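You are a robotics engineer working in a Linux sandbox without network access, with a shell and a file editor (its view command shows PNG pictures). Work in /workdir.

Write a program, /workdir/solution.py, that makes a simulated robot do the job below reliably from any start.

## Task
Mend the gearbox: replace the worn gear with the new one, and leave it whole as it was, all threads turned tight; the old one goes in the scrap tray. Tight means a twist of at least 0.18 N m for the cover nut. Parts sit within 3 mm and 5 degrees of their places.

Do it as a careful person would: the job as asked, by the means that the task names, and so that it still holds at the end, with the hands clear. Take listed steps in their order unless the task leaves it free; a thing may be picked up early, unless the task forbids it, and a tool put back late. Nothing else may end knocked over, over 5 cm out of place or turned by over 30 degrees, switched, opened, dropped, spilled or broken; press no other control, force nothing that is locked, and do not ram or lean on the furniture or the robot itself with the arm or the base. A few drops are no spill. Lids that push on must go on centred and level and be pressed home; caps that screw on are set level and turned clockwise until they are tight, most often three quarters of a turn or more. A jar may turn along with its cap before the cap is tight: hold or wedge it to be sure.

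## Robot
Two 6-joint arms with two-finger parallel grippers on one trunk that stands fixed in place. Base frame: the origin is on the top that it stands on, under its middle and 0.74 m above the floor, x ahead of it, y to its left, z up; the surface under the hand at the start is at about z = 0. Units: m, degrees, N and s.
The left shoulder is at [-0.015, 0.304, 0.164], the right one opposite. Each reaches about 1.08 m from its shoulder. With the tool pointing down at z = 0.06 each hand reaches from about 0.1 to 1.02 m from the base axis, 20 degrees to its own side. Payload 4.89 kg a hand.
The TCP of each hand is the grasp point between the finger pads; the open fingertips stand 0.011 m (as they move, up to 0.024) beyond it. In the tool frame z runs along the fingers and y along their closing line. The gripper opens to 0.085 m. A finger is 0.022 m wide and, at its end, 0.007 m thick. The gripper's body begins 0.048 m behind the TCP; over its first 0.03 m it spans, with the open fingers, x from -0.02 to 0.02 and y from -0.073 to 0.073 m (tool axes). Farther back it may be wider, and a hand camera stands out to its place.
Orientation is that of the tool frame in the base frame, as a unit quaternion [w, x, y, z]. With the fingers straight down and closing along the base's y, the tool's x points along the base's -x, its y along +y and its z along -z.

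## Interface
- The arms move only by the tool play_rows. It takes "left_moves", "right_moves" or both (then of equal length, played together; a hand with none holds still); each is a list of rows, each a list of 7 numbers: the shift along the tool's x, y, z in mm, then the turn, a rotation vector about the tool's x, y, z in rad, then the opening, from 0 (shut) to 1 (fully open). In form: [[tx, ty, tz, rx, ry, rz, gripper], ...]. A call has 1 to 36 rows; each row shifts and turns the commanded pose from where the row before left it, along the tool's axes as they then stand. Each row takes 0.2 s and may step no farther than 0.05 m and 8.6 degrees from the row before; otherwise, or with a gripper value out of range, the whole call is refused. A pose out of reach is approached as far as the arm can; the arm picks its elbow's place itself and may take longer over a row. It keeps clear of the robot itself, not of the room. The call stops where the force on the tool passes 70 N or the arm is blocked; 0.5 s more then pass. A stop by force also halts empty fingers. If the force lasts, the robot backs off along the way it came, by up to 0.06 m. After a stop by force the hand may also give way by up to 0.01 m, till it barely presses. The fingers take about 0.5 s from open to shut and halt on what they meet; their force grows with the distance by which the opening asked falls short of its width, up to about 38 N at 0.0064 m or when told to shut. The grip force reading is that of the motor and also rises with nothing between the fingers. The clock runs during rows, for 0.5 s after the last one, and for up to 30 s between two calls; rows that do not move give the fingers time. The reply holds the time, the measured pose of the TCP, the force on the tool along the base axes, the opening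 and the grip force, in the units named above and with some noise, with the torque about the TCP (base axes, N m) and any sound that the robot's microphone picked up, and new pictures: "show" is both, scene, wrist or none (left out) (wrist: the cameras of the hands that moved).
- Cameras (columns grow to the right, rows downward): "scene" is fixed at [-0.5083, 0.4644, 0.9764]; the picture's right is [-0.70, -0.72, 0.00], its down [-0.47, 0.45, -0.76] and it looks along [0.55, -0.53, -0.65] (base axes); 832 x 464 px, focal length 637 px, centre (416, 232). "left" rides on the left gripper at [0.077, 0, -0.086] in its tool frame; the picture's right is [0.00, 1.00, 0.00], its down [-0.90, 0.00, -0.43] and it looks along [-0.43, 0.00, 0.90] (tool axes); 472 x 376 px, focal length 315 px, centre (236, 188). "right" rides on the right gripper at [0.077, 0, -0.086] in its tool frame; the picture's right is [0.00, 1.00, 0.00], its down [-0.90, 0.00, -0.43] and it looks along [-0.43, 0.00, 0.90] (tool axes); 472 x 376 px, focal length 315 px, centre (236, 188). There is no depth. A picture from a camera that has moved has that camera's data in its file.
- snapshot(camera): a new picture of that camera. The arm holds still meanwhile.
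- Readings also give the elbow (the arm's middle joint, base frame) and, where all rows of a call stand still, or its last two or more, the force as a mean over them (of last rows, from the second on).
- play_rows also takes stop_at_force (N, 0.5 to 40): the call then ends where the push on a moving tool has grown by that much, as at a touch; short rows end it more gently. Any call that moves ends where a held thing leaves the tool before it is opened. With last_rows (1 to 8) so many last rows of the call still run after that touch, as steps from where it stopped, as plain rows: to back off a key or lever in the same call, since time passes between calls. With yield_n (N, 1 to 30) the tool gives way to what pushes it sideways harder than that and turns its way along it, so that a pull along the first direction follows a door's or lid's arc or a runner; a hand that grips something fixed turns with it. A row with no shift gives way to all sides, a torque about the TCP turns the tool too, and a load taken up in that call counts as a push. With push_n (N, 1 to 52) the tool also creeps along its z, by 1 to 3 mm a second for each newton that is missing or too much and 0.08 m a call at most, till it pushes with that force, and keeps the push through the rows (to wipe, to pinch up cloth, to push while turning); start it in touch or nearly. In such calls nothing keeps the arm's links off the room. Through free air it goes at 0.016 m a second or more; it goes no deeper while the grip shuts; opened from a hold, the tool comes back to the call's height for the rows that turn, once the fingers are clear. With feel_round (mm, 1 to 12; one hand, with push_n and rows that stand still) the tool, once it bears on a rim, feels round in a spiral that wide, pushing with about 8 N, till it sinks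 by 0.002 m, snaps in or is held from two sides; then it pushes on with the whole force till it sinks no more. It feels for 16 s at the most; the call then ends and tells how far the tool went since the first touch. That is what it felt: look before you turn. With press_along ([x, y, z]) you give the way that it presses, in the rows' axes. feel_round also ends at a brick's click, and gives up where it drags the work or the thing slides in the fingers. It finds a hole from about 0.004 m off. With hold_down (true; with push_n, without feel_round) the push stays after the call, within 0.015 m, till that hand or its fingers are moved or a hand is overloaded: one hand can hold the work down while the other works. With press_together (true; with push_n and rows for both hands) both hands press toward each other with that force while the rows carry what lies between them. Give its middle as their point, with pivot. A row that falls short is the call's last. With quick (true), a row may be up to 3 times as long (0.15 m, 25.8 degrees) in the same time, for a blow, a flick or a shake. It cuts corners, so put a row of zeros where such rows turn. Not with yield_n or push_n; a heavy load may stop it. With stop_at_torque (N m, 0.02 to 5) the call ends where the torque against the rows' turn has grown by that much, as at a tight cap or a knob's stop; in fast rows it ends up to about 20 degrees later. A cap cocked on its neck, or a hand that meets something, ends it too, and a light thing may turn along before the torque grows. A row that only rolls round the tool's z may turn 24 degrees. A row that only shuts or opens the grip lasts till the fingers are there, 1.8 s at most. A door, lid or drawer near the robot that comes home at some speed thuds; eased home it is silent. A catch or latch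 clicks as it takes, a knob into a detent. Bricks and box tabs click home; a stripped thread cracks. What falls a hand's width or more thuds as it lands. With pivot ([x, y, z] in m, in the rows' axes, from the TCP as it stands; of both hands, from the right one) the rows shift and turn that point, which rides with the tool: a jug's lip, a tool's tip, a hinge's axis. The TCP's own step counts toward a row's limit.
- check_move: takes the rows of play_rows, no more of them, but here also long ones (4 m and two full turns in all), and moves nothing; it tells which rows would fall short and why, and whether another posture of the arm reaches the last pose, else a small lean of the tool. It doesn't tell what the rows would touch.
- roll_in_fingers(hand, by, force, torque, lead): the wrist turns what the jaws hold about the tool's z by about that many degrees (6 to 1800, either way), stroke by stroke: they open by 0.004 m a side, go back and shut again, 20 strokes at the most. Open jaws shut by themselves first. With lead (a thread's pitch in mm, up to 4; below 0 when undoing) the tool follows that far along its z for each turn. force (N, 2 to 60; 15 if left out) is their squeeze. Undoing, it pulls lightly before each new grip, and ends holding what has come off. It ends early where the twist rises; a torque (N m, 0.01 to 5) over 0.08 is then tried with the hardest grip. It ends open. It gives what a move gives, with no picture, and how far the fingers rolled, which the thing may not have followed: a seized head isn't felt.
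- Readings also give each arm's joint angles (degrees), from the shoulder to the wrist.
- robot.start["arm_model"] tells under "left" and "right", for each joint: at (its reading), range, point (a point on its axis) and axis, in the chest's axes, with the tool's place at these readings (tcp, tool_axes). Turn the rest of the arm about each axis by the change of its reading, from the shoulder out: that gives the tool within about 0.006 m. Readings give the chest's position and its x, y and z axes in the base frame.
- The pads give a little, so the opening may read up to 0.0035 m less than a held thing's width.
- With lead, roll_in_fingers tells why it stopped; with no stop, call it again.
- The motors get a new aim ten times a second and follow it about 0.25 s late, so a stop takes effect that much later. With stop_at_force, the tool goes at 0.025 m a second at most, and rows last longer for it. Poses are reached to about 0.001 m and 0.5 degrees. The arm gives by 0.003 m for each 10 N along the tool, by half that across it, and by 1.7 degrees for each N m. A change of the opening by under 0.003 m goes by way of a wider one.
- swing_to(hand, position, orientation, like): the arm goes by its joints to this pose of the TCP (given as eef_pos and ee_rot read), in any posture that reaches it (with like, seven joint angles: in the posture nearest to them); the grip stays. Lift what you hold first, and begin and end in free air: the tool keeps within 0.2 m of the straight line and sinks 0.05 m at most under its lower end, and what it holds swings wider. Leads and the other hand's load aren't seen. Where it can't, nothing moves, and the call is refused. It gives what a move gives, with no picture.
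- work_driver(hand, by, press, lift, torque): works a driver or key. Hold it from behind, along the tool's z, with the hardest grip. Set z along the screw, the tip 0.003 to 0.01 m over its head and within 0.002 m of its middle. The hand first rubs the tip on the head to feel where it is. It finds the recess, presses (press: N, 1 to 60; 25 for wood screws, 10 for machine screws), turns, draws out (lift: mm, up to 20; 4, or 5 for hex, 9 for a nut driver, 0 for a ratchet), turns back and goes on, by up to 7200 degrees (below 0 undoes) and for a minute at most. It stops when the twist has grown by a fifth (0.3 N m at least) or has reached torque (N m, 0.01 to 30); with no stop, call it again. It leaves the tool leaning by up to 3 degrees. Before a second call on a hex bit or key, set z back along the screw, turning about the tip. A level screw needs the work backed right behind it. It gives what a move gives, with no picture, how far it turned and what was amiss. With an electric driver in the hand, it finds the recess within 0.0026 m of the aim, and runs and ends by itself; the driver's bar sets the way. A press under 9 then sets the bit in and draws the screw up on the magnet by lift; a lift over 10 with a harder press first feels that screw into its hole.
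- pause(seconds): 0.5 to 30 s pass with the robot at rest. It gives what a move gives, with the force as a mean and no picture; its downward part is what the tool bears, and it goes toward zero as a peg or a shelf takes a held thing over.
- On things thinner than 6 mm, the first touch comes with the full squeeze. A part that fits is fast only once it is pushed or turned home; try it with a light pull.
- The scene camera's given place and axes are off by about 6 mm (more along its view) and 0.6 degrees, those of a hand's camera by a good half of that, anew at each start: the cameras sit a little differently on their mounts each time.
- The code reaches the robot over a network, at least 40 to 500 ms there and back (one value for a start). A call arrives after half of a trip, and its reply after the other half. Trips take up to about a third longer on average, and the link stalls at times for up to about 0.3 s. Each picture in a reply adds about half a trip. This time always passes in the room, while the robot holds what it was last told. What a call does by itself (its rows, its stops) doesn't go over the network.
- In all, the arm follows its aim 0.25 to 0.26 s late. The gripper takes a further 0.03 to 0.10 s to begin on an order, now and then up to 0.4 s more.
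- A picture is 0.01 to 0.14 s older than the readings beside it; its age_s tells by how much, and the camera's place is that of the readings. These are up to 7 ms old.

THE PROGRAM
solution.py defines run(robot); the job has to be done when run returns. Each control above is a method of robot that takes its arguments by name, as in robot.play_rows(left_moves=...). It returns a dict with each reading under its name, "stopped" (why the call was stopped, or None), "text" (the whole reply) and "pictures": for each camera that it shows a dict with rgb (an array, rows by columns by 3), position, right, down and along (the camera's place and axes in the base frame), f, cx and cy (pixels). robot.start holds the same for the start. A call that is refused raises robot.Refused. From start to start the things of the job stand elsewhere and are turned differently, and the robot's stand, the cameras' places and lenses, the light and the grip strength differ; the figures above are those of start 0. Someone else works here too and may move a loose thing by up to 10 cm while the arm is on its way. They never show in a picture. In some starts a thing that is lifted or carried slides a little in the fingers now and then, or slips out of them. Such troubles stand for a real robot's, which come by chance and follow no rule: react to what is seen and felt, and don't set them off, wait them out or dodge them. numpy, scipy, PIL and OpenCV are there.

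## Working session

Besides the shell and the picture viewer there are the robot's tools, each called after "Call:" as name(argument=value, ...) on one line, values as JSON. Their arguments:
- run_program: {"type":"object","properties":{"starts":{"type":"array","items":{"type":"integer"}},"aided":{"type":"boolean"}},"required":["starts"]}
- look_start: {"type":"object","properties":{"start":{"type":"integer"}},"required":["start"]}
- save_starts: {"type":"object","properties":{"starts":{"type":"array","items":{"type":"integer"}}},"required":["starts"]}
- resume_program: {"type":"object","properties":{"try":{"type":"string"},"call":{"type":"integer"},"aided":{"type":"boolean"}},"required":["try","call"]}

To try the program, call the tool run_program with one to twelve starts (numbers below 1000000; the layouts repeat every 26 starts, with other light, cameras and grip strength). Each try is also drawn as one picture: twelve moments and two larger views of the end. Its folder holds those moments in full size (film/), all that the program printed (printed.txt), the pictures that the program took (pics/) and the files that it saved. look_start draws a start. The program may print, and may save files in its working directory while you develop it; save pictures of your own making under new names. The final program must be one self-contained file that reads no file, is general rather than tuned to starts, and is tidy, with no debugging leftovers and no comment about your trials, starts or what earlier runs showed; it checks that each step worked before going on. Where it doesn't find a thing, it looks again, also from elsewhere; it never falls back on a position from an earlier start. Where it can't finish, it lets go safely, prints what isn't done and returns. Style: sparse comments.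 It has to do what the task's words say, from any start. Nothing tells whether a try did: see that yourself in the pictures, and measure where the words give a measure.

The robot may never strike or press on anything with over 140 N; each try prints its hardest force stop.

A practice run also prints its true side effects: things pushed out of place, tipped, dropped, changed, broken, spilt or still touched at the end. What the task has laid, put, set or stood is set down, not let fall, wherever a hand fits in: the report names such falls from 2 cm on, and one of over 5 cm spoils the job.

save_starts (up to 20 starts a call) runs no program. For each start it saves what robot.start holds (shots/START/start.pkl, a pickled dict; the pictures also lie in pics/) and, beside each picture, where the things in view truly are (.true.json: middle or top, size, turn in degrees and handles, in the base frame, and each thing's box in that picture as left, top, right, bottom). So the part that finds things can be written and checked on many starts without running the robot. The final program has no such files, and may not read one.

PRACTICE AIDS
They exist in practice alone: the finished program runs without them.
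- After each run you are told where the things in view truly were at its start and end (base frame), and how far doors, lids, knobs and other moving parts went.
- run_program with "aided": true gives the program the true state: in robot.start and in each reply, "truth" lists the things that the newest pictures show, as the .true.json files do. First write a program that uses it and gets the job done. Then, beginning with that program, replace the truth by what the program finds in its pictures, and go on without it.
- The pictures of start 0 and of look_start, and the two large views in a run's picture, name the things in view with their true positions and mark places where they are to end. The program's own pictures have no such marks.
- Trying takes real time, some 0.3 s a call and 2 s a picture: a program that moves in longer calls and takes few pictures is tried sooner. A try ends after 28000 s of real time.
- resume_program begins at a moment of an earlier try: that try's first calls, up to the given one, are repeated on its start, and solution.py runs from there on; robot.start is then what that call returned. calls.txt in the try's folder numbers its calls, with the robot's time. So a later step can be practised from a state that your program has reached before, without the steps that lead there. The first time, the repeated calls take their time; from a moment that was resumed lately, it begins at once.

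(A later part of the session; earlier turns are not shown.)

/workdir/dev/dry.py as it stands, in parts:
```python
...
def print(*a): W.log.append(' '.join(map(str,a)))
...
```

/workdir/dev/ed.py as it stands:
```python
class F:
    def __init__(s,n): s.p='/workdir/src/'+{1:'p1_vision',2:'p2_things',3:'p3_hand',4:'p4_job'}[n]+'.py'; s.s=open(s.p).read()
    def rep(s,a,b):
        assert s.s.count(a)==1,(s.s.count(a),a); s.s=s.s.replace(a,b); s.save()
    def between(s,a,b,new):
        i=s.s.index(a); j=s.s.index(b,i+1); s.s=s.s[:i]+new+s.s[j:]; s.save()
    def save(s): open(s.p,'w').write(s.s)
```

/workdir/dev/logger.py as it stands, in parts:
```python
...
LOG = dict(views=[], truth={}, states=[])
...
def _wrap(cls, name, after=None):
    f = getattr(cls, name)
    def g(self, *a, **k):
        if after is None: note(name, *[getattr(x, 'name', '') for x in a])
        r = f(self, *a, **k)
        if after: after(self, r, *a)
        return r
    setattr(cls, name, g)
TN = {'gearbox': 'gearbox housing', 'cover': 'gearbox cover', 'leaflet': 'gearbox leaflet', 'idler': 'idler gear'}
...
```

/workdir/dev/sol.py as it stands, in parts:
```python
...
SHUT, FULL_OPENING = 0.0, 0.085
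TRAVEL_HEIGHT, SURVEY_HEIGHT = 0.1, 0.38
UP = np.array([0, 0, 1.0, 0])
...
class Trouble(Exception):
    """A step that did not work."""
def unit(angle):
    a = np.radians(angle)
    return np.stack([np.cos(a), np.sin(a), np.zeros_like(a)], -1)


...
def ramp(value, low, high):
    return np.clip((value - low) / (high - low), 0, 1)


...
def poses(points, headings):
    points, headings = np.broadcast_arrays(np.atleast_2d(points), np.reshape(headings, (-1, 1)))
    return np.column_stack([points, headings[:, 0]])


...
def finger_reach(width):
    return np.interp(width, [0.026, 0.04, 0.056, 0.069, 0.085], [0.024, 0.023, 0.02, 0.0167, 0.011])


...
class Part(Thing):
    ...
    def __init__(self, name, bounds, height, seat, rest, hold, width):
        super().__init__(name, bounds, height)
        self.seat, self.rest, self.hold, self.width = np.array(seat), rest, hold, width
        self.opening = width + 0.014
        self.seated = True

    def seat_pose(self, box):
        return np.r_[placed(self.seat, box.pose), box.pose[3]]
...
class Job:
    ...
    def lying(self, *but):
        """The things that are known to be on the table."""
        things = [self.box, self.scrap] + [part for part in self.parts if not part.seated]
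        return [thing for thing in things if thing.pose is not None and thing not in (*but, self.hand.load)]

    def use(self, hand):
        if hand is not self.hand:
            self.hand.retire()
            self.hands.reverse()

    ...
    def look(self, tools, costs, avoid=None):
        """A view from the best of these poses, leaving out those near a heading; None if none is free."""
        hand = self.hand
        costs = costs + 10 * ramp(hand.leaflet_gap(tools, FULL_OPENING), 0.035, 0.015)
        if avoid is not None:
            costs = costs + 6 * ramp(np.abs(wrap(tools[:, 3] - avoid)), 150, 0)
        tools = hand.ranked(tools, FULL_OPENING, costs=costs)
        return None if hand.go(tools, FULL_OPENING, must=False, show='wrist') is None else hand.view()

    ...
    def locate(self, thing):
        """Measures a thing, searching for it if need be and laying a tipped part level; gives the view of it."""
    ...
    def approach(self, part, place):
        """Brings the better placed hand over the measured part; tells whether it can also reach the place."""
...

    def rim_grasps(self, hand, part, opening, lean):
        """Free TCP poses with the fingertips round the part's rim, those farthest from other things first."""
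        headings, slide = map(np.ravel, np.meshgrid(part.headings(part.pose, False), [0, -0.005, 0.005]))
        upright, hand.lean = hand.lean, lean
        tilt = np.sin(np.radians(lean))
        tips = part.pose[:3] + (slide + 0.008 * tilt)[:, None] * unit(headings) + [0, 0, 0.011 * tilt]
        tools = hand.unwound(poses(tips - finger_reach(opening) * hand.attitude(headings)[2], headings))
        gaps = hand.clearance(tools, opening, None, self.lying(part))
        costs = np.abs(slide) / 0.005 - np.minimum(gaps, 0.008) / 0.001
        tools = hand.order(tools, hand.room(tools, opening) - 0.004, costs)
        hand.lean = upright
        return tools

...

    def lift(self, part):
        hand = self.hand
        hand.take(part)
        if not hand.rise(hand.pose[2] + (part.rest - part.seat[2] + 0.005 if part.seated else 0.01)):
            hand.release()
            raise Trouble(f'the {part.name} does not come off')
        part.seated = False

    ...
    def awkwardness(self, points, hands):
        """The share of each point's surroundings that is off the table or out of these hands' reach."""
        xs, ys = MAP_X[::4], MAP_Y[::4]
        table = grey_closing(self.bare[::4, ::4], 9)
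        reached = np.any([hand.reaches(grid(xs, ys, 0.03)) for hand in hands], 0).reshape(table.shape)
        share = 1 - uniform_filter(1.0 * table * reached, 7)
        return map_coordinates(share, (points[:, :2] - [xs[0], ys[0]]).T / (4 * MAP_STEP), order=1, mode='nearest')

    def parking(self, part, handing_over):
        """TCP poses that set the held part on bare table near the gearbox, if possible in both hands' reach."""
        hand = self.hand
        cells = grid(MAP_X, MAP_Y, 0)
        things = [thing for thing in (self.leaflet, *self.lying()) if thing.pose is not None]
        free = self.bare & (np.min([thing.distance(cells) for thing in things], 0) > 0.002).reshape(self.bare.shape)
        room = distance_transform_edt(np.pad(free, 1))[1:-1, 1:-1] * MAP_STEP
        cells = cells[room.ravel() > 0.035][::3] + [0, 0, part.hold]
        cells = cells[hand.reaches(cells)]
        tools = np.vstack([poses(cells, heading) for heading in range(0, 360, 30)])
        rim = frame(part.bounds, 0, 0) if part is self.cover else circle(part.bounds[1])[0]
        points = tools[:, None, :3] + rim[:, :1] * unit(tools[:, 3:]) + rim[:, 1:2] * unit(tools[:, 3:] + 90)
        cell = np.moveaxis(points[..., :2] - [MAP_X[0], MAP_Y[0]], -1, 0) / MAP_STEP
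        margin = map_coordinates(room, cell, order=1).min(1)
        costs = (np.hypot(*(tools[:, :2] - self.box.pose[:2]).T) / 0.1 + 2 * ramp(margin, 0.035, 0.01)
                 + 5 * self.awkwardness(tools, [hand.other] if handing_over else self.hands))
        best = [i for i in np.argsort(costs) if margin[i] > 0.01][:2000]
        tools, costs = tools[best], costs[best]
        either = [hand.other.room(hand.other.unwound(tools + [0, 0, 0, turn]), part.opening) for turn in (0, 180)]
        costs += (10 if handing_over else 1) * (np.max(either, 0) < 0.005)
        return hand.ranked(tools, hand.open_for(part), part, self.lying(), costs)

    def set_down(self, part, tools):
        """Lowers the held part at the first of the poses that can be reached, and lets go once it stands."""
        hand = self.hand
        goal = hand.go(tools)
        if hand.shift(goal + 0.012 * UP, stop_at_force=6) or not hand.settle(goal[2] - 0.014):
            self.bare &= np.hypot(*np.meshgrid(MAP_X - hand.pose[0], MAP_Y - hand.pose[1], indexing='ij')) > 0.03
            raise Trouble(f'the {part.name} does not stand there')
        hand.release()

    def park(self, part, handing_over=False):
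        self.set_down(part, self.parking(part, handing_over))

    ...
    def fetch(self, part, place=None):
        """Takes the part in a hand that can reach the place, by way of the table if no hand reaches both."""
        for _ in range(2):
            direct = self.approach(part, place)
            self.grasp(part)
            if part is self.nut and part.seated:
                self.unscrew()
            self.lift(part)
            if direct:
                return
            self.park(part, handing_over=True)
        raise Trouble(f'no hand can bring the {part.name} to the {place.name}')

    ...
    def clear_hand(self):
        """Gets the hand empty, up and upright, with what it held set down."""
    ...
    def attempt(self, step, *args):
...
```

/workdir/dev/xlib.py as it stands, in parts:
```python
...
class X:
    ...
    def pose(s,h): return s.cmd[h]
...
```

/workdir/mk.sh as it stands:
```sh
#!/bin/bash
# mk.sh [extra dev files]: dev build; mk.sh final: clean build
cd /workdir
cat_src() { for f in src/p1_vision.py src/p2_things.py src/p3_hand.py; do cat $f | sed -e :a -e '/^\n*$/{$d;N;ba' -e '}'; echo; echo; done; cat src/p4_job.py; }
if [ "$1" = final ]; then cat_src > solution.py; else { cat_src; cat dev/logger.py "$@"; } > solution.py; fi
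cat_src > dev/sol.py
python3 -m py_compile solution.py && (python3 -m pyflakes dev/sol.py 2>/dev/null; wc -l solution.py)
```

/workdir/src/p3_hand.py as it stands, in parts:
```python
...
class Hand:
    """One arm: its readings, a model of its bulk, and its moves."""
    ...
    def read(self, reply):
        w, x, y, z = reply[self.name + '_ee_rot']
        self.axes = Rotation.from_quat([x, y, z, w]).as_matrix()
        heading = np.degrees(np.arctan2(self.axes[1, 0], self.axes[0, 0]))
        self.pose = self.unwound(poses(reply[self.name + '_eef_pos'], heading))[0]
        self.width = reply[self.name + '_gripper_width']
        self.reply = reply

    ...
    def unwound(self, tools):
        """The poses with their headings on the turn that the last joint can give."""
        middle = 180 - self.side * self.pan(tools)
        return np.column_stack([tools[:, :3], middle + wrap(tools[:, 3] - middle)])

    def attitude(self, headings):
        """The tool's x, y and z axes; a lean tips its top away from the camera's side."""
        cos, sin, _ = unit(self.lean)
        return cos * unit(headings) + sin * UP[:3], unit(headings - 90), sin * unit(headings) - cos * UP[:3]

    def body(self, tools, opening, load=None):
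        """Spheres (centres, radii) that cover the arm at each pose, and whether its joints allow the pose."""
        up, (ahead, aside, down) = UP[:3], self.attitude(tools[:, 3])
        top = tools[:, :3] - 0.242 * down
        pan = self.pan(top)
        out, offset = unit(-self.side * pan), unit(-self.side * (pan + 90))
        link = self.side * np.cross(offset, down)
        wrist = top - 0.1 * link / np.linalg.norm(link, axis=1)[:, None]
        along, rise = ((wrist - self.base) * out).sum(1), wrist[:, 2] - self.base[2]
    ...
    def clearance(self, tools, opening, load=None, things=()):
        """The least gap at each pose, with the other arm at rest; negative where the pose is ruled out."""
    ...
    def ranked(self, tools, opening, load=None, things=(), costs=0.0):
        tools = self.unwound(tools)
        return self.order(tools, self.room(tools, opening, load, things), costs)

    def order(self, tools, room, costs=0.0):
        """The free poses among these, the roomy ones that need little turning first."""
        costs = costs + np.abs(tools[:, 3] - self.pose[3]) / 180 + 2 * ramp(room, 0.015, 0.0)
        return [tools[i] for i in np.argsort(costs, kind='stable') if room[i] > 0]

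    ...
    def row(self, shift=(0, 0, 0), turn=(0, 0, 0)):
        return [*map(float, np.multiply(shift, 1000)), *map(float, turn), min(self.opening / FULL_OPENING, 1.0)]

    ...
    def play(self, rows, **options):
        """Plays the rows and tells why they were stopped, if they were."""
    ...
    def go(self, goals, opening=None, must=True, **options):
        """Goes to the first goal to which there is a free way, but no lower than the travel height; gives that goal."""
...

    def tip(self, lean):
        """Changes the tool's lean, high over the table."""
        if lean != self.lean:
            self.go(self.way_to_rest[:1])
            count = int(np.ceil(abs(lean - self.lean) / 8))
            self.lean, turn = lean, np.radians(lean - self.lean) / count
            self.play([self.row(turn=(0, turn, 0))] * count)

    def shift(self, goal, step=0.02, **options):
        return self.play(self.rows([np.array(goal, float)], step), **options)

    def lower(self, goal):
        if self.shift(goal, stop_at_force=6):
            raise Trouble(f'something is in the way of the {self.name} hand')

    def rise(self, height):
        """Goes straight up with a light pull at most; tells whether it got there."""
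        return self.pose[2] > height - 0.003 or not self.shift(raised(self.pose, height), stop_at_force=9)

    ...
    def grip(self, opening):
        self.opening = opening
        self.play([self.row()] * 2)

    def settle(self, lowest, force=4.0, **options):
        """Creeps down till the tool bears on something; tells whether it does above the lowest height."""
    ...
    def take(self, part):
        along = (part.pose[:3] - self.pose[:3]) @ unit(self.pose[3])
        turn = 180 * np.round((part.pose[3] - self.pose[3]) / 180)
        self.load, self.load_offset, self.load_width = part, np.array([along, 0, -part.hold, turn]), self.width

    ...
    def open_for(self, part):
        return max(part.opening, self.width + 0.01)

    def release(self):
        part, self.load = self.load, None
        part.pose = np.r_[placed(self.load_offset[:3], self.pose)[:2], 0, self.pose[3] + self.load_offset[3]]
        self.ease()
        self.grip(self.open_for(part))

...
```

```bash
cd /workdir; export OMP_NUM_THREADS=1; cat > /tmp/e.py <<'EOF'
exec(open('/workdir/dev/ed.py').read())
f=F(2)
f.rep('''        self.seated = True

    def seat_pose''','''        self.seated, self.fallen = True, False

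    def seat_pose''')
f=F(3)
f.rep('''    def body(self, tools''','''    def leaning(self, lean):
        """A stand-in for planning with another lean."""
        hand = copy.copy(self)
        hand.lean = lean
        return hand

    def tips_at(self, spots, width):
        """TCP poses that have the middle of the fingertips at these poses."""
        return self.unwound(poses(spots[:, :3] - finger_reach(width) * self.attitude(spots[:, 3])[2], spots[:, 3]))

    def body(self, tools''')
f.between("    def tip(self, lean):","    def shift(",'''    def swing(self, lean):
        """Changes the tool's lean about the fingertips."""
        count = int(np.ceil(abs(lean - self.lean) / 8))
        rows = [self.row(turn=(0, np.radians(lean - self.lean) / count, 0))] * count
        self.lean = lean
        if stop := self.play(rows, pivot=[0, 0, float(finger_reach(self.width))]):
            raise Trouble(f'the {self.name} hand could not lean ({stop})')

    def tip(self, lean):
        """Changes the tool's lean, high over the table."""
        if lean != self.lean:
            self.go(self.way_to_rest[:1])
            self.swing(lean)

''')
f=F(4)
f.between("    def rim_grasps(","    def lift(self",'''    def pinch(self, part):
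        """Shuts the fingers round the part's rim and lifts it."""
        hand = self.hand
        hand.grip(SHUT)
        if not 0.006 < hand.width < part.rim + 0.006:
            raise Trouble(f'the fingers missed the {part.name}')
        hand.take(part)
        if not hand.rise(max(TRAVEL_HEIGHT, 2 * part.bounds[1])):
            raise Trouble(f'the {part.name} is caught')

    def rim_grasps(self, hand, part, opening):
        """Free TCP poses with the fingertips round the part's rim, those farthest from other things first."""
        headings, slide = map(np.ravel, np.meshgrid(part.headings(part.pose, False), [0, -0.005, 0.005]))
        tilt = np.sin(np.radians(hand.lean))
        tips = part.pose[:3] + (slide + 0.008 * tilt)[:, None] * unit(headings) + [0, 0, 0.011 * tilt]
        tools = hand.tips_at(poses(tips, headings), opening)
        gaps = hand.clearance(tools, opening, None, self.lying(part))
        costs = np.abs(slide) / 0.005 - np.minimum(gaps, 0.008) / 0.001
        return hand.order(tools, hand.room(tools, opening) - 0.004, costs)

    def rescue(self, part, purpose=None):
        """Takes an awkwardly lying part by its rim, leaning the tool if need be, and sets it down in a better place."""
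        opening = part.rim + 0.02
        for lean, hand in product((0, 18, 35), self.hands):
            if tools := self.rim_grasps(hand.leaning(lean), part, opening):
                self.use(hand)
                hand.tip(lean)
                if (goal := hand.go(tools, opening, must=False)) is not None:
                    break
                hand.tip(0)
        else:
            raise Trouble(f'the {part.name} is out of reach')
        hand.shift(goal, stop_at_force=4)
        hand.shift(hand.pose + (finger_reach(part.rim) - finger_reach(opening) + 0.0015) * UP)
        self.pinch(part)
        self.park(part, purpose)
        hand.tip(0)

    def upright(self, part):
        """Feels whether the top of the part under the hand is as high as it should be."""
        hand = self.hand
        opening, top = (part.opening, part.DISC) if part.kind == 'gear' else (0.02, part.height)
        goal = np.r_[part.pose[:2], top + finger_reach(opening), hand.pose[3]]
        hand.grip(opening)
        hand.shift(goal + 0.013 * UP, stop_at_force=4)
        hand.settle(goal[2] - 0.004, 3)
        return abs(hand.pose[2] - goal[2]) < 0.0025

    def turning_stations(self, part, spots):
        """Where the fingertips take the part at these poses, stand it on its edge, and lay it down again."""
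        back = 0.025 if part is self.cover else -0.005
        step = poses(back * unit(spots[:, 3]), 0)
        return spots - step + 0.009 * UP, spots + (part.bounds[1] + back + 0.001) * UP, spots + step + 0.0095 * UP

    def turning_room(self, hand, part, spots):
        first, middle, last = self.turning_stations(part, spots)
        room = np.ones(len(spots))
        for lean, tips in ((46, first), (-46, last), (0, middle)):
            model, free = hand.leaning(lean), room > 0
            gaps = model.room(model.tips_at(tips[free], part.rim), part.rim + 0.014, None, self.lying(part))
            room[free] = np.minimum(room[free], gaps)
        return room

    def turn_over(self, part):
        """Turns the part the other way up in two quarter turns."""
        spots = poses(part.pose[:3], part.headings(part.pose, False))
        self.use(hand := max(self.hands, key=lambda hand: self.turning_room(hand, part, spots).max()))
        spot = hand.go(hand.order(hand.unwound(spots), self.turning_room(hand, part, spots)), part.rim + 0.014)
        first, middle, last = self.turning_stations(part, spot[None])
        for start, end, lean in ((first, middle, -46), (middle, last, -42)):
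            hand.swing(46)
            hand.lower(hand.tips_at(start, part.rim)[0])
            self.pinch(part)
            hand.swing(lean)
            hand.lower(hand.tips_at(end, part.rim)[0])
            hand.release()
        part.pose = np.r_[spot[:3], part.pose[3] + 180]
        hand.rise(TRAVEL_HEIGHT)
        hand.swing(0)

    def set_right(self, part):
        for tries in range(5):
            self.approach(part, None)
            if self.upright(part):
                part.fallen = False
                return
            if tries % 2:
                self.turn_over(part)
            else:
                self.rescue(part, 'turning')
        raise Trouble(f'the {part.name} lies upside down')

''')
f.between("    def parking(","        hand = self.hand\n        cells",'''    def parking(self, part, purpose):
        """TCP poses that set the held part on bare table near the gearbox, if possible in both hands' reach."""
''')
f.between("        costs = (np.hypot(*(tools[:, :2] - self.box.pose[:2]).T) / 0.1","    def set_down(",'''        tools, margin = tools[margin > 0.01], margin[margin > 0.01]
        costs = np.hypot(*(tools[:, :2] - self.box.pose[:2]).T) / 0.1 + 2 * ramp(margin, 0.035, 0.01)
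        costs += 5 * self.awkwardness(tools, [hand.other] if purpose == 'handing over' else self.hands)
        if purpose == 'turning':
            rooms = [self.turning_room(either, part, tools - part.hold * UP) for either in self.hands]
            costs += 40 * ramp(np.max(rooms, 0), 0.01, 0)
        best = np.argsort(costs)[:2000]
        tools, costs = tools[best], costs[best]
        rooms = [hand.other.room(hand.other.unwound(tools + [0, 0, 0, turn]), part.opening) for turn in (0, 180)]
        costs += (10 if purpose == 'handing over' else 1) * (np.max(rooms, 0) < 0.005)
        return hand.ranked(tools, hand.open_for(part), part, self.lying(), costs)

''')
f.rep('''    def park(self, part, handing_over=False):
        self.set_down(part, self.parking(part, handing_over))''','''    def park(self, part, purpose=None):
        self.set_down(part, self.parking(part, purpose))''')
f.rep("self.park(part, handing_over=True)","self.park(part, 'handing over')")
f.rep('''        for _ in range(2):
            direct = self.approach''','''        if part.fallen and not part.seated:
            self.set_right(part)
        for _ in range(2):
            direct = self.approach''')
f.rep('''            hand.release()
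            self.doubtful = part
        elif''','''            hand.release()
            self.doubtful, part.fallen = part, True
        elif''')
f=F(2)
f.rep("        self.opening = width + 0.014\n","        self.opening, self.rim = width + 0.014, 2 * bounds[3]\n")
EOF
python3 /tmp/e.py; cat > dev/m4.py <<'EOF'
# flip each part after taking it off, then right it; stop before the worn gear
for _n in ('turn_over', 'set_right', 'pinch'): _wrap(Job, _n)
def _tilt(j, part):
    h = j.hand; j.approach(part, None); T = LOG['truth'][TN.get(part.name, part.name)]; return part.name, T['tilt'], T['centre']
_wrap(Job, 'upright', lambda j, r, part: print('upright', part.name, r, '%.1f' % (j.hand.pose[2] * 1000), 'true tilt', LOG['truth'][TN.get(part.name, part.name)]['tilt']))
def main(job):
    job.attempt(job.get_ready); job.attempt(job.check_cameras)
    for part in (job.nut, job.cover, job.idler):
        job.attempt(job.take_off, part)
        try:
            job.locate(part); job.rescue(part, 'turning'); job.locate(part); job.turn_over(part); print('flipped', *_tilt(job, part))
            part.fallen = True
            job.set_right(part); print('righted', *_tilt(job, part))
        except (Trouble, job.Refused) as e: print('FAILED', part.name, e); job.clear_hand()
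EOF
./mk.sh dev/m4.py; cat /tmp/dry_a.txt
```

```text
1565 solution.py
```

Call:
run_program(starts=[15,18], aided=true)

```text
start 15: the program ran to its end; ended at 782 s after 380 calls; force stops 0; side effects: none; picture: runs/029_start15/film.png
truly, at the start (base frame, m): gearbox housing middle [0.109, 0.038, 0.029], turned -89.0 degrees; new gear middle [0.246, 0.129, 0.009], turned -123.0 degrees; gearbox cover middle [0.109, 0.02, 0.04], turned -89.0 degrees; cover nut middle [0.109, 0.02, 0.054], turned -89.0 degrees; scrap tray top [0.138, -0.168, 0.004], turned -81.0 degrees; gearbox leaflet middle [0.444, 0.008, 0.133], turned -90.0 degrees; white jack plug middle [0.538, 0.461, 0.006], turned -90.0 degrees; yellow jack plug middle [0.538, 0.491, 0.006], turned -90.0 degrees; blue jack plug middle [0.538, 0.521, 0.006], turned -90.0 degrees; red jack plug middle [0.538, -0.381, 0.006], turned -90.0 degrees; green jack plug middle [0.538, -0.409, 0.006], turned -90.0 degrees; white patch lead middle [0.385, 0.46, 0.003]; red patch lead middle [0.385, -0.38, 0.003]; yellow patch lead middle [0.385, 0.49, 0.003]; blue patch lead middle [0.385, 0.52, 0.003]; green patch lead middle [0.385, -0.41, 0.003]
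truly, at the end (base frame, m): gearbox housing middle [0.109, 0.037, 0.029], turned -89.0 degrees; new gear middle [0.246, 0.129, 0.009], turned -123.0 degrees; idler gear middle [0.253, -0.14, 0.007], turned 75.0 degrees; gearbox cover middle [0.253, -0.042, 0.008], turned 89.0 degrees; cover nut middle [0.229, 0.04, 0.007], turned -109.0 degrees; worn gear middle [0.108, 0.045, 0.028], turned -89.0 degrees; scrap tray top [0.138, -0.168, 0.004], turned -81.0 degrees; scrap tray middle [0.138, -0.168, 0.006], turned -81.0 degrees; gearbox leaflet middle [0.444, 0.008, 0.133], turned -90.0 degrees; red jack plug middle [0.232, -0.381, 0.006], turned -90.0 degrees; green jack plug middle [0.232, -0.409, 0.006], turned -90.0 degrees; red patch lead middle [0.385, -0.38, 0.003]; green patch lead middle [0.385, -0.41, 0.003]; red jack plug middle [0.538, -0.381, 0.006], turned -90.0 degrees; green jack plug middle [0.538, -0.409, 0.006], turned -90.0 degrees; spares tray middle [0.142, 0.244, 0.006], turned -91.0 degrees
flipped cover nut 180 [0.23, 0.042, 0.007]
upright cover nut False 34.1 true tilt 180
upright cover nut False 34.1 true tilt 180
upright cover nut True 37.9 true tilt 0
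righted cover nut 0 [0.229, 0.04, 0.007]
FAILED cover the fingers missed the cover
flipped idler 180 [0.256, -0.145, 0.007]
upright idler False 37.7 true tilt 180
upright idler False 37.6 true tilt 180
upright idler True 31.8 true tilt 0
righted idler 0 [0.253, -0.14, 0.007]
clock 781.9 calls 380 cpu 62

start 18: the program ran to its end; ended at 1005 s after 462 calls; force stops 0; side effects: none; picture: runs/029_start18/film.png
truly, at the start (base frame, m): gearbox housing middle [0.195, -0.067, 0.029], turned -83.0 degrees; new gear middle [0.079, -0.049, 0.009], turned 76.0 degrees; gearbox cover middle [0.197, -0.085, 0.04], turned -83.0 degrees; cover nut middle [0.197, -0.085, 0.054], turned -83.0 degrees; scrap tray top [0.153, -0.259, 0.004], turned -99.0 degrees; gearbox leaflet middle [0.461, -0.086, 0.133], turned -95.0 degrees; green patch lead middle [0.385, -0.51, 0.003]; red patch lead middle [0.385, -0.48, 0.003]; green jack plug middle [0.538, -0.509, 0.006], turned -90.0 degrees; red jack plug middle [0.538, -0.481, 0.006], turned -90.0 degrees; spares tray middle [0.166, 0.15, 0.006], turned -84.0 degrees
truly, at the end (base frame, m): gearbox housing middle [0.195, -0.066, 0.029], turned -83.0 degrees; new gear middle [0.079, -0.049, 0.009], turned 76.0 degrees; idler gear middle [0.279, 0.292, 0.007], turned -124.0 degrees; gearbox cover middle [0.42, 0.248, 0.008], turned -151.0 degrees; cover nut middle [0.286, 0.123, 0.007], turned 113.0 degrees; worn gear middle [0.194, -0.058, 0.028], turned -83.0 degrees; scrap tray top [0.153, -0.259, 0.004], turned -99.0 degrees; gearbox leaflet middle [0.461, -0.086, 0.133], turned -95.0 degrees
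flipped cover nut 180 [0.285, 0.132, 0.007]
upright cover nut False 34.1 true tilt 180
upright cover nut False 33.7 true tilt 179
upright cover nut True 37.7 true tilt 1
righted cover nut 0 [0.286, 0.123, 0.007]
flipped cover 180 [0.338, 0.206, 0.008]
upright cover False 34.7 true tilt 180
upright cover False 34.6 true tilt 180
FAILED cover the fingers missed the cover
flipped idler 180 [0.277, 0.062, 0.007]
upright idler False 37.8 true tilt 180
upright idler False 37.5 true tilt 180
FAILED idler the fingers missed the idler
clock 1004.7 calls 462 cpu 104
```

```bash
cd /workdir; cat /tmp/dry_a.txt; grep -B17 FAILED runs/029_start15/trace.txt | cut -c1-175; echo; grep -B17 FAILED runs/029_start18/trace.txt | cut -c1-175
```

```text
ok 75 of 78 least gaps [ 5.1  6.3  7.8 11.9 12.4 12.8] strokes [320. 320. 320. 320.] rows [1096.5 2446. ] moved: 79 drop: 73 rescue: 33 backed: 10 no free: 0 out of reach: 10
gap 5 122 18 left [353.  -38.5  27.  180. ] 26 ['put_on', 'fetch', 'grasp', 'grip', 'play']
gap 6 108 4 right [337.9 -50.3  27.   60. ] 32 ['put_on', 'fetch', 'grasp', 'align', 'shift', 'play']
gap 8 107 3 left [355.8 106.5  27.  -45. ] 27 ['put_on', 'fetch', 'grasp', 'align', 'shift', 'play']
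gap 12 157 1 left [271.8 -42.1  34.   30. ] 32 ['put_on', 'fetch', 'grasp', 'shift', 'play']
136 6 moved cover [181.8 333.4   0.   75.2] | Trouble: the fingers missed the cover. | rescue cover | Trouble: the cover is out of reach.
155 25 moved cover [ 353.2 -151.7    0.   -75.1] | Trouble: the fingers missed the cover. | backed out | rescue cover | Trouble: the cover is out of reach. | backed out | rescue cover | Trouble: the cover is out of reach. | backed out | rescue cover | Trouble: the cover is out of reach. | backed out | rescue cover | Trouble: the cover is out of reach. | backed out | rescue cover | Trouble: the cover is out of reach.
169 13 moved new gear [  -4.9 -300.2    0.  -108.3] | Trouble: the fingers missed the new gear. | Trouble: the new gear is not to be found.
use left
   #241 497s r r9  [269.8   0.3 419.9] az179.9 t0.1 F [-1.1, -0.2, -0.7] T -0.01 w85.2 
   #242 501s r r13  [ -12.1 -161.   704.2] az179.9 t0.3 F [0.2, 0.1, -0.2] T 0.07 w85.2 
   #243 504s l r13  [268.6   0.5 418.7] az180.0 t0.5 F [0.2, 0.4, -0.1] T 0.0 w85.4 
   #245 508s l r13  [258.9 -84.7  99.6] az89.8 t0.5 F [0.9, -0.2, 0.6] T -0.02 w70.4 
   #246 510s l r6 pivot=[0, 0, 0.01620125] [257.5 -95.8  95.1] az90.4 t46.1 F [0.6, 0.2, -0.4] T -0.02 w70.4 
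   #247 514s l r4 stop_at=6 [ 255.4 -123.2   22.7] az89.8 t46.1 F [-0.7, 0.5, 0.4] T -0.04 w70.4 
pinch cover
   #248 515s l r2  [ 255.4 -123.2   22.9] az89.8 t46.2 F [0.16, -0.21, 1.2] T 0.01 w56.0 
   #249 520s l r6 stop_at=9 [ 254.2 -123.6  137.4] az89.8 t45.8 F [1.1, -0.2, -1.0] T 0.03 w56.0 
   #250 523s l r12 pivot=[0, 0, 0.02] [254.4 -94.6 138.1] az89.2 t46.2 F [0.1, -0.1, -0.4] T -0.01 w56.0 
   #251 526s l r2 stop_at=6 [255.4 -70.6 108.5] az89.8 t46.1 F [-0.7, -0.7, -0.7] T 0.0 w56.0 
   #252 527s l r2  [255.4 -70.6 108.5] az89.8 t46.1 F [0.3, -0.04, 0.12] T 0.01 w69.8 
   #253 530s l r12 pivot=[0, 0, 0.016415000000000003] [255.1 -93.9 108.7] az90.0 t45.8 F [-0.6, -0.8, -0.2] T -0.01 w69.8 
   #254 531s l r1 stop_at=6 [254.6 -98.6 108.1] az90.0 t46.3 F [0.3, 0.5, -0.8] T 0.0 w69.8 
pinch cover
   #255 533s l r2  [254.7 -98.6 108.1] az90.0 t46.3 F [0.0, -0.13, 0.0] T 0.0 w0.1 
!! FAILED cover the fingers missed the cover

   #325 716s l r3 push_n=3 [344.8 206.1  34.6] az-150.3 t0.2 F [-0.06, -0.22, 0.17] T -0.01 w20.1 
!! upright cover False 34.6 true tilt 180
turn_over cover
use left
   #327 718s l r5  [344.8 206.8 100.4] az-150.3 t0.0 F [0.5, 0.3, -0.7] T 0.0 w70.7 
   #328 720s l r6 pivot=[0, 0, 0.016094375] [355.7 211.6  95.2] az-150.2 t46.2 F [-0.9, -1.2, -0.8] T 0.01 w70.7 
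   #329 724s l r4 stop_at=6 [377.8 226.3  23. ] az-150.2 t46.2 F [0.5, 0.3, -0.3] T 0.0 w70.3 
pinch cover
   #330 725s l r2  [378.  226.3  23.9] az-150.2 t45.9 F [-0.13, -0.39, 0.36] T 0.0 w56.4 
   #331 731s l r6 stop_at=9 [378.  226.5 134.7] az-150.4 t46.1 F [-0.4, -0.7, -0.8] T -0.03 w56.4 
   #332 734s l r12 pivot=[0, 0, 0.01989846153846154] [353.1 212.9 137.1] az-149.7 t46.4 F [0.7, -0.5, -0.1] T -0.01 w56.4 
   #333 736s l r2 stop_at=6 [333.  199.1 109.4] az-150.5 t45.7 F [-0.4, 0.0, -0.1] T 0.03 w56.4 
   #334 737s l r2  [332.6 198.6 109.3] az-150.4 t45.7 F [0.0, -0.26, 0.03] T 0.0 w70.7 
   #335 740s l r12 pivot=[0, 0, 0.016094375] [353.1 209.9 108.6] az-150.3 t46.2 F [0.1, -0.3, 0.2] T -0.01 w70.7 
   #336 741s l r1 stop_at=6 [357.4 213.6 109.2] az-150.2 t46.2 F [0.0, -0.6, 0.1] T -0.01 w70.7 
pinch cover
   #337 743s l r2  [357.3 213.5 109.1] az-150.2 t46.2 F [-0.01, 0.01, -0.29] T 0.0 w0.0 
!! FAILED cover the fingers missed the cover
--
   #445 968s r r6 push_n=3 [246.8 275.2  37.5] az179.9 t0.1 F [-0.39, -0.52, 3.09] T 0.0 w26.4 
!! upright idler False 37.5 true tilt 180
turn_over idler
use right
   #447 970s r r8  [245.6 276.8  98.6] az-150.0 t0.4 F [-0.2, 0.5, -0.2] T 0.01 w56.5 
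   #448 972s r r6 pivot=[0, 0, 0.019873076923076924] [258.9 283.3  93.4] az-150.3 t45.5 F [0.1, -0.8, -0.5] T 0.0 w56.5 
   #449 975s r r4 stop_at=6 [255.5 280.2  23.8] az-149.7 t46.5 F [-0.1, -0.2, 0.2] T -0.01 w56.5 
pinch idler
   #450 977s r r2  [255.4 280.3  23.8] az-149.7 t46.5 F [-0.17, -0.13, -0.05] T -0.05 w38.7 
   #451 981s r r4 stop_at=9 [255.6 281.4 100.3] az-149.5 t46.0 F [0.2, -0.1, -0.1] T -0.01 w38.7 
   #452 984s r r12 pivot=[0, 0, 0.023092857142857144] [225.7 264.5  99.7] az-149.8 t46.2 F [0.3, -0.7, -0.2] T -0.02 w38.7 
   #453 987s r r4 stop_at=6 [232.7 267.2  33.4] az-149.6 t45.7 F [-0.5, 0.8, 1.1] T 0.03 w38.7 
   #454 989s r r2  [232.5 267.6  33.3] az-149.6 t45.7 F [0.24, 0.17, 0.23] T 0.03 w48.9 
   #455 992s r r12 pivot=[0, 0, 0.02133125] [259.7 282.5  32.6] az-150.0 t46.1 F [-0.3, -0.3, 0.5] T -0.01 w48.9 
   #456 993s r r1 stop_at=6 [261.  284.3  32.2] az-150.4 t46.2 F [0.1, 0.4, 0.2] T -0.03 w48.9 
pinch idler
   #457 995s r r2  [261.1 284.3  33. ] az-150.4 t46.1 F [0.02, -0.28, 0.26] T 0.02 w0.0 
!! FAILED idler the fingers missed the idler
```

```bash
cd /workdir; export OMP_NUM_THREADS=1; cat > /tmp/e.py <<'EOF'
exec(open('/workdir/dev/ed.py').read())
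f=F(4)
f.rep("back = 0.025 if","back = 0.045 if")
f.rep("(part.bounds[1] + back + 0.001) * UP","(part.bounds[1] + back) * UP")
f.rep("(first, middle, -46), (middle, last, -42)","(first, middle, -47), (middle, last, -41)")
f.rep("((46, first), (-46, last), (0, middle))","((46, first), (-47, last), (0, middle))")
f=F(3)
f.rep("return max(part.opening, self.width + 0.01)","return max(part.opening, self.width + 0.014)")
EOF
python3 /tmp/e.py; cat >> dev/m4.py <<'EOF'
_sw = Hand.swing; PART = [None]
def swing(h, lean):
    def peek():
        if PART[0] and abs(h.lean) > 40:
            L = h.robot.r.snapshot(camera=h.name); T = next((t for t in L.get('truth') or [] if t['name'] == TN.get(PART[0].name, PART[0].name)), None)
            return T and (T['tilt'], T['centre'][2])
    a = peek(); _sw(h, lean); b = peek()
    if a or b: print('   swing', lean, a, b, 'w%.1f' % (h.width * 1000))
Hand.swing = swing
_to = Job.turn_over
def turn_over(j, part): PART[0] = part; _to(j, part)
Job.turn_over = turn_over
def main(job):
    job.attempt(job.get_ready); job.attempt(job.check_cameras); job.attempt(job.take_off, job.nut)
    for part in (job.cover, job.idler, job.new):
        if part.seated: job.attempt(job.take_off, part)
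        for k in range(4):
            try:
                job.locate(part)
                if k == 0: job.rescue(part, 'turning'); job.locate(part)
                job.turn_over(part); print('turned', *_tilt(job, part))
            except (Trouble, job.Refused) as e: print('FAILED', part.name, e); job.clear_hand()
EOF
./mk.sh dev/m4.py
```

```text
1587 solution.py
```

Call:
run_program(starts=[18], aided=true)

```text
start 18: the program ran to its end; ended at 955 s after 475 calls; force stops 0; side effects: none; picture: runs/030_start18/film.png
truly, at the start (base frame, m): gearbox housing middle [0.195, -0.067, 0.029], turned -83.0 degrees; new gear middle [0.079, -0.049, 0.009], turned 76.0 degrees; gearbox cover middle [0.197, -0.085, 0.04], turned -83.0 degrees; cover nut middle [0.197, -0.085, 0.054], turned -83.0 degrees; scrap tray top [0.153, -0.259, 0.004], turned -99.0 degrees; gearbox leaflet middle [0.461, -0.086, 0.133], turned -95.0 degrees; green patch lead middle [0.385, -0.51, 0.003]; red patch lead middle [0.385, -0.48, 0.003]; green jack plug middle [0.538, -0.509, 0.006], turned -90.0 degrees; red jack plug middle [0.538, -0.481, 0.006], turned -90.0 degrees; spares tray middle [0.166, 0.15, 0.006], turned -84.0 degrees
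truly, at the end (base frame, m): gearbox housing middle [0.195, -0.066, 0.029], turned -83.0 degrees; new gear middle [0.107, -0.126, 0.009], turned -132.0 degrees; idler gear middle [0.289, 0.135, 0.007], turned 16.0 degrees; gearbox cover middle [0.291, 0.262, 0.008], turned -91.0 degrees; cover nut middle [0.281, -0.04, 0.007], turned -82.0 degrees; worn gear middle [0.194, -0.058, 0.028], turned -83.0 degrees; scrap tray top [0.153, -0.259, 0.004], turned -99.0 degrees; scrap tray middle [0.153, -0.259, 0.006], turned -99.0 degrees; spares tray middle [0.166, 0.15, 0.006], turned -84.0 degrees; gearbox leaflet middle [0.461, -0.086, 0.133], turned -95.0 degrees; red patch lead middle [0.385, -0.48, 0.003]; green patch lead middle [0.385, -0.51, 0.003]
   swing 46 None (0, 0.008) w70.4
   swing -47 (0, 0.122) (93, 0.079) w55.8
   swing 46 (91, 0.069) (90, 0.069) w70.1
   swing -41 (91, 0.08) (178, 0.128) w55.8
turned cover 178 [0.29, 0.171, 0.013]
   swing -47 (180, 0.122) (87, 0.079) w55.8
   swing 46 (180, 0.008) (180, 0.008) w69.9
FAILED cover the fingers missed the cover
   swing 0 (180, 0.008) None w0.0
FAILED cover the right hand has no free way
FAILED cover the right hand has no free way
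   swing 46 None (0, 0.007) w56.6
   swing -47 (0, 0.081) (93, 0.091) w39.7
   swing 46 (90, 0.02) (90, 0.02) w54.4
   swing -41 (90, 0.089) (177, 0.086) w38.6
   swing 0 (180, 0.007) None w53.3
turned idler 180 [0.29, 0.128, 0.007]
   swing 46 None (180, 0.007) w56.0
   swing -47 (179, 0.081) (87, 0.087) w38.2
   swing 46 (90, 0.019) (90, 0.019) w52.6
   swing -41 (89, 0.089) (3, 0.088) w38.2
   swing 0 (0, 0.007) None w52.3
turned idler 0 [0.289, 0.131, 0.007]
   swing 46 None (0, 0.007) w56.5
   swing -47 (0, 0.081) (93, 0.089) w38.5
   swing 46 (90, 0.019) (90, 0.019) w53.5
   swing -41 (90, 0.09) (177, 0.086) w37.9
   swing 0 (180, 0.007) None w52.3
turned idler 180 [0.289, 0.132, 0.007]
   swing 46 None (180, 0.007) w56.6
   swing -47 (178, 0.083) (87, 0.088) w38.1
   swing 46 (90, 0.019) (90, 0.019) w52.6
   swing -41 (90, 0.089) (3, 0.086) w38.4
   swing 0 (0, 0.007) None w52.3
turned idler 0 [0.289, 0.135, 0.007]
   swing 46 None (0, 0.009) w56.4
   swing -47 (1, 0.085) (93, 0.09) w39.7
   swing 46 (90, 0.019) (90, 0.019) w54.3
   swing -41 (90, 0.088) (177, 0.083) w39.0
FAILED new gear something is in the way of the right hand
   swing 0 (180, 0.009) None w53.8
FAILED new gear the right hand has no free way
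FAILED new gear the right hand has no free way
FAILED new gear the right hand has no free way
clock 954.4 calls 421 cpu 108
```

```bash
cd /workdir; grep -n -m1 "turn_over cover" runs/030_start18/trace.txt; awk '/turn_over cover/{c++} c>=1&&c<=2' runs/030_start18/trace.txt | cut -c1-165 | grep -v -E "match|outline" | head -52; grep -B8 "FAILED new gear something" runs/030_start18/trace.txt | cut -c1-220
```

```text
181:turn_over cover
turn_over cover
use right
   #147 313s l r11  [271.7   0.2 420.1] az-179.7 t0.1 F [0.8, -0.2, -0.6] T 0.01 w85.2 
   #148 316s l r13  [ -9.1 160.4 703.9] az179.8 t0.3 F [0.8, -0.1, -0.7] T -0.02 w85.2 
   #149 320s r r13  [272.2   1.5 420.2] az179.8 t0.4 F [0.6, 0.2, 0.9] T 0.0 w85.3 
   #151 323s r r13  [287.3 170.  100.4] az89.7 t0.4 F [-0.1, -0.2, 0.3] T 0.0 w70.4 
   #152 325s r r6 pivot=[0, 0, 0.01620125] [287.9 157.5  94.8] az90.0 t46.0 F [0.5, -0.1, -0.2] T -0.02 w70.4 
!!    swing 46 None (0, 0.008) w70.4
   #153 330s r r5 stop_at=6 [288.3 112.2  23.2] az89.5 t46.0 F [-0.5, 0.1, -0.2] T 0.02 w70.4 
pinch cover
   #154 332s r r2  [288.3 112.3  23.5] az89.5 t46.0 F [-0.05, 0.14, 0.21] T 0.0 w55.8 
   #155 337s r r6 stop_at=9 [288.3 110.7 138.3] az89.5 t45.9 F [-0.6, 0.4, -0.8] T -0.03 w55.8 
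   #156 340s r r12 pivot=[0, 0, 0.0200375] [288.4 139.2 137. ] az89.3 t47.2 F [-0.5, -0.4, -0.1] T -0.02 w55.8 
!!    swing -47 (0, 0.122) (93, 0.079) w55.8
   #157 343s r r3 stop_at=6 [291.3 185.2 127.9] az89.2 t46.7 F [-0.6, -0.6, -0.6] T 0.03 w55.8 
   #158 344s r r2  [291.2 185.2 127.9] az89.4 t46.7 F [0.17, 0.06, -0.03] T -0.02 w70.1 
   #159 348s r r12 pivot=[0, 0, 0.016308125000000003] [290.1 160.9 129. ] az89.0 t46.2 F [0.0, 0.0, -0.3] T 0.03 w70.1 
!!    swing 46 (91, 0.069) (90, 0.069) w70.1
   #160 349s r r1 stop_at=6 [289.5 155.2 126.3] az89.5 t46.2 F [0.6, -0.8, -0.1] T -0.03 w70.1 
pinch cover
   #161 350s r r2  [289.5 155.1 126.8] az89.5 t46.2 F [0.16, -0.05, 0.73] T 0.0 w55.8 
   #162 352s r r1 stop_at=9 [289.3 155.3 137.9] az89.4 t45.8 F [-0.9, 0.7, -0.6] T 0.03 w55.8 
   #163 355s r r11 pivot=[0, 0, 0.0200375] [289.8 182.5 139.9] az89.8 t41.2 F [0.0, -0.4, -0.5] T 0.02 w55.8 
!!    swing -41 (91, 0.08) (178, 0.128) w55.8
   #164 361s r r7 stop_at=6 [290.3 228.7  24.6] az89.3 t41.1 F [-0.1, 0.5, -0.8] T 0.0 w55.8 
   #165 362s r r2  [290.3 228.8  24.4] az89.3 t41.1 F [0.07, 0.13, 0.06] T -0.05 w70.1 
   #166 366s r r4 stop_at=9 [290.8 228.2  99.2] az89.3 t41.0 F [0.6, 0.7, -0.1] T -0.02 w70.1 
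   #167 368s r r6 pivot=[0, 0, 0.016308125000000003] [291.1 217.9 103.7] az89.1 t0.3 F [0.7, -0.3, -0.6] T -0.01 w70.1 
approach cover 
   #169 371s r r12 show=wrist [159.9  57.6 378.7] az174.3 t0.4 F [0.3, 0.1, 0.6] T 0.0 w0.1 
  > spot leaflet True [168. -62.   0. 354.] err [ 2.4 -1.8] -1.0
locate cover
   #171 377s r r9 show=wrist [350.1 170.1 107.4] az179.3 t0.3 F [0.4, -0.1, 0.4] T -0.02 w85.3 
  > measure cover True [288.8 172.3   0.  269. ] err [-1.2  1.3] 0.0
   #173 380s r r13  [288.8 172.  101. ] az-91.0 t0.2 F [0.4, -0.5, -0.1] T 0.02 w70.4 
!! turned cover 178 [0.29, 0.171, 0.013]
locate cover
   #175 384s r r13 show=wrist [229.5 172.9 107.8] az-0.8 t0.4 F [-0.8, -0.6, -0.3] T -0.02 w85.2 
  > measure cover True [288.8 171.7   0.  269.1] err [-1.2  0.7] 0.1
turn_over cover
use right
   #177 388s r r13  [289.5 170.6 101. ] az-91.0 t0.2 F [-0.1, 0.1, 0.0] T 0.0 w70.5 
   #178 390s r r6 pivot=[0, 0, 0.016165625000000003] [289.1 182.3  96.7] az-90.8 t46.0 F [1.0, -0.6, 0.3] T 0.05 w70.5 
   #179 394s r r5 stop_at=6 [290.1 229.9  22.4] az-90.9 t46.1 F [0.3, -0.3, 0.0] T -0.02 w70.5 
pinch cover
   #180 396s r r2  [290.1 229.9  22.7] az-90.7 t46.1 F [0.37, 0.2, 0.13] T 0.0 w55.8 
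   #181 402s r r6 stop_at=9 [290.3 230.7 136.5] az-90.7 t46.1 F [-0.3, 0.1, -0.4] T 0.0 w55.8 
   #182 405s r r12 pivot=[0, 0, 0.0200375] [289.9 201.9 136.4] az-90.8 t47.2 F [1.3, 0.2, -1.1] T 0.03 w55.8 
!!    swing -47 (180, 0.122) (87, 0.079) w55.8
   #183 408s r r3 stop_at=6 [288.8 157.4 127.8] az-91.2 t46.7 F [-0.1, -0.1, -0.1] T -0.03 w55.8 
   #184 409s r r2  [288.8 157.4 127.8] az-91.2 t46.6 F [0.2, 0.11, -0.07] T 0.01 w69.9 
   #185 413s r r12 pivot=[0, 0, 0.016379375] [288.8 181.5 129.6] az-91.0 t46.0 F [0.7, 0.3, -0.2] T 0.0 w69.9 
!!    swing 46 (90, 0.019) (90, 0.019) w54.3
   #387 855s r r1 stop_at=6 [219.3 287.6  31.6] az-149.8 t46.2 F [0.2, 0.0, 0.8] T 0.0 w54.3 
pinch new gear
   #388 856s r r2  [219.2 287.7  31.8] az-149.7 t46.3 F [-0.09, 0.24, -0.01] T -0.01 w39.0 
   #389 860s r r4 stop_at=9 [218.  287.4 100.5] az-149.6 t45.9 F [-0.2, 0.2, -0.7] T 0.01 w39.0 
   #390 863s r r11 pivot=[0, 0, 0.023071428571428573] [190.8 272.  101.8] az-149.3 t41.3 F [0.2, 0.3, -0.6] T 0.0 w39.0 
!!    swing -41 (90, 0.088) (177, 0.083) w39.0
   #391 867s r r4 stop_at=6 [194.4 275.3  28.3] az-150.3 t41.3 F [0.1, -0.5, 3.0] T 0.01 w39.0 stopped in row 4 (right hand): the force on the tool changed by as much as was asked; the commanded pose now lies on the row'
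!! FAILED new gear something is in the way of the right hand
```

```bash
cd /workdir; export OMP_NUM_THREADS=1; cat > /tmp/e.py <<'EOF'
exec(open('/workdir/dev/ed.py').read())
f=F(4)
f.rep("(first, middle, -47), (middle, last, -41)","(first, middle, -43), (middle, last, -45)")
f.rep("((46, first), (-47, last), (0, middle))","((46, first), (-45, last), (0, middle))")
f.rep("spots + step + 0.0095 * UP","spots + step + 0.01 * UP")
f.rep("            hand.lower(hand.tips_at(end, part.rim)[0])","            hand.shift(hand.tips_at(end, part.rim)[0], stop_at_force=4)")
EOF
python3 /tmp/e.py; cat >> dev/m4.py <<'EOF'
def main(job):
    job.attempt(job.get_ready); job.attempt(job.check_cameras); job.attempt(job.take_off, job.nut)
    for part in (job.cover, job.new):
        if part.seated: job.attempt(job.take_off, part)
        ok = False
        for k in range(4 if part is job.cover else 2):
            try:
                job.locate(part)
                if not ok: job.rescue(part, 'turning'); job.locate(part)
                job.turn_over(part); print('turned', *_tilt(job, part)); ok = True
                if part is job.new: job.upright(part)
            except (Trouble, job.Refused) as e: print('FAILED', part.name, e); job.clear_hand(); ok = False
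EOF
./mk.sh dev/m4.py
```

```text
1599 solution.py
```

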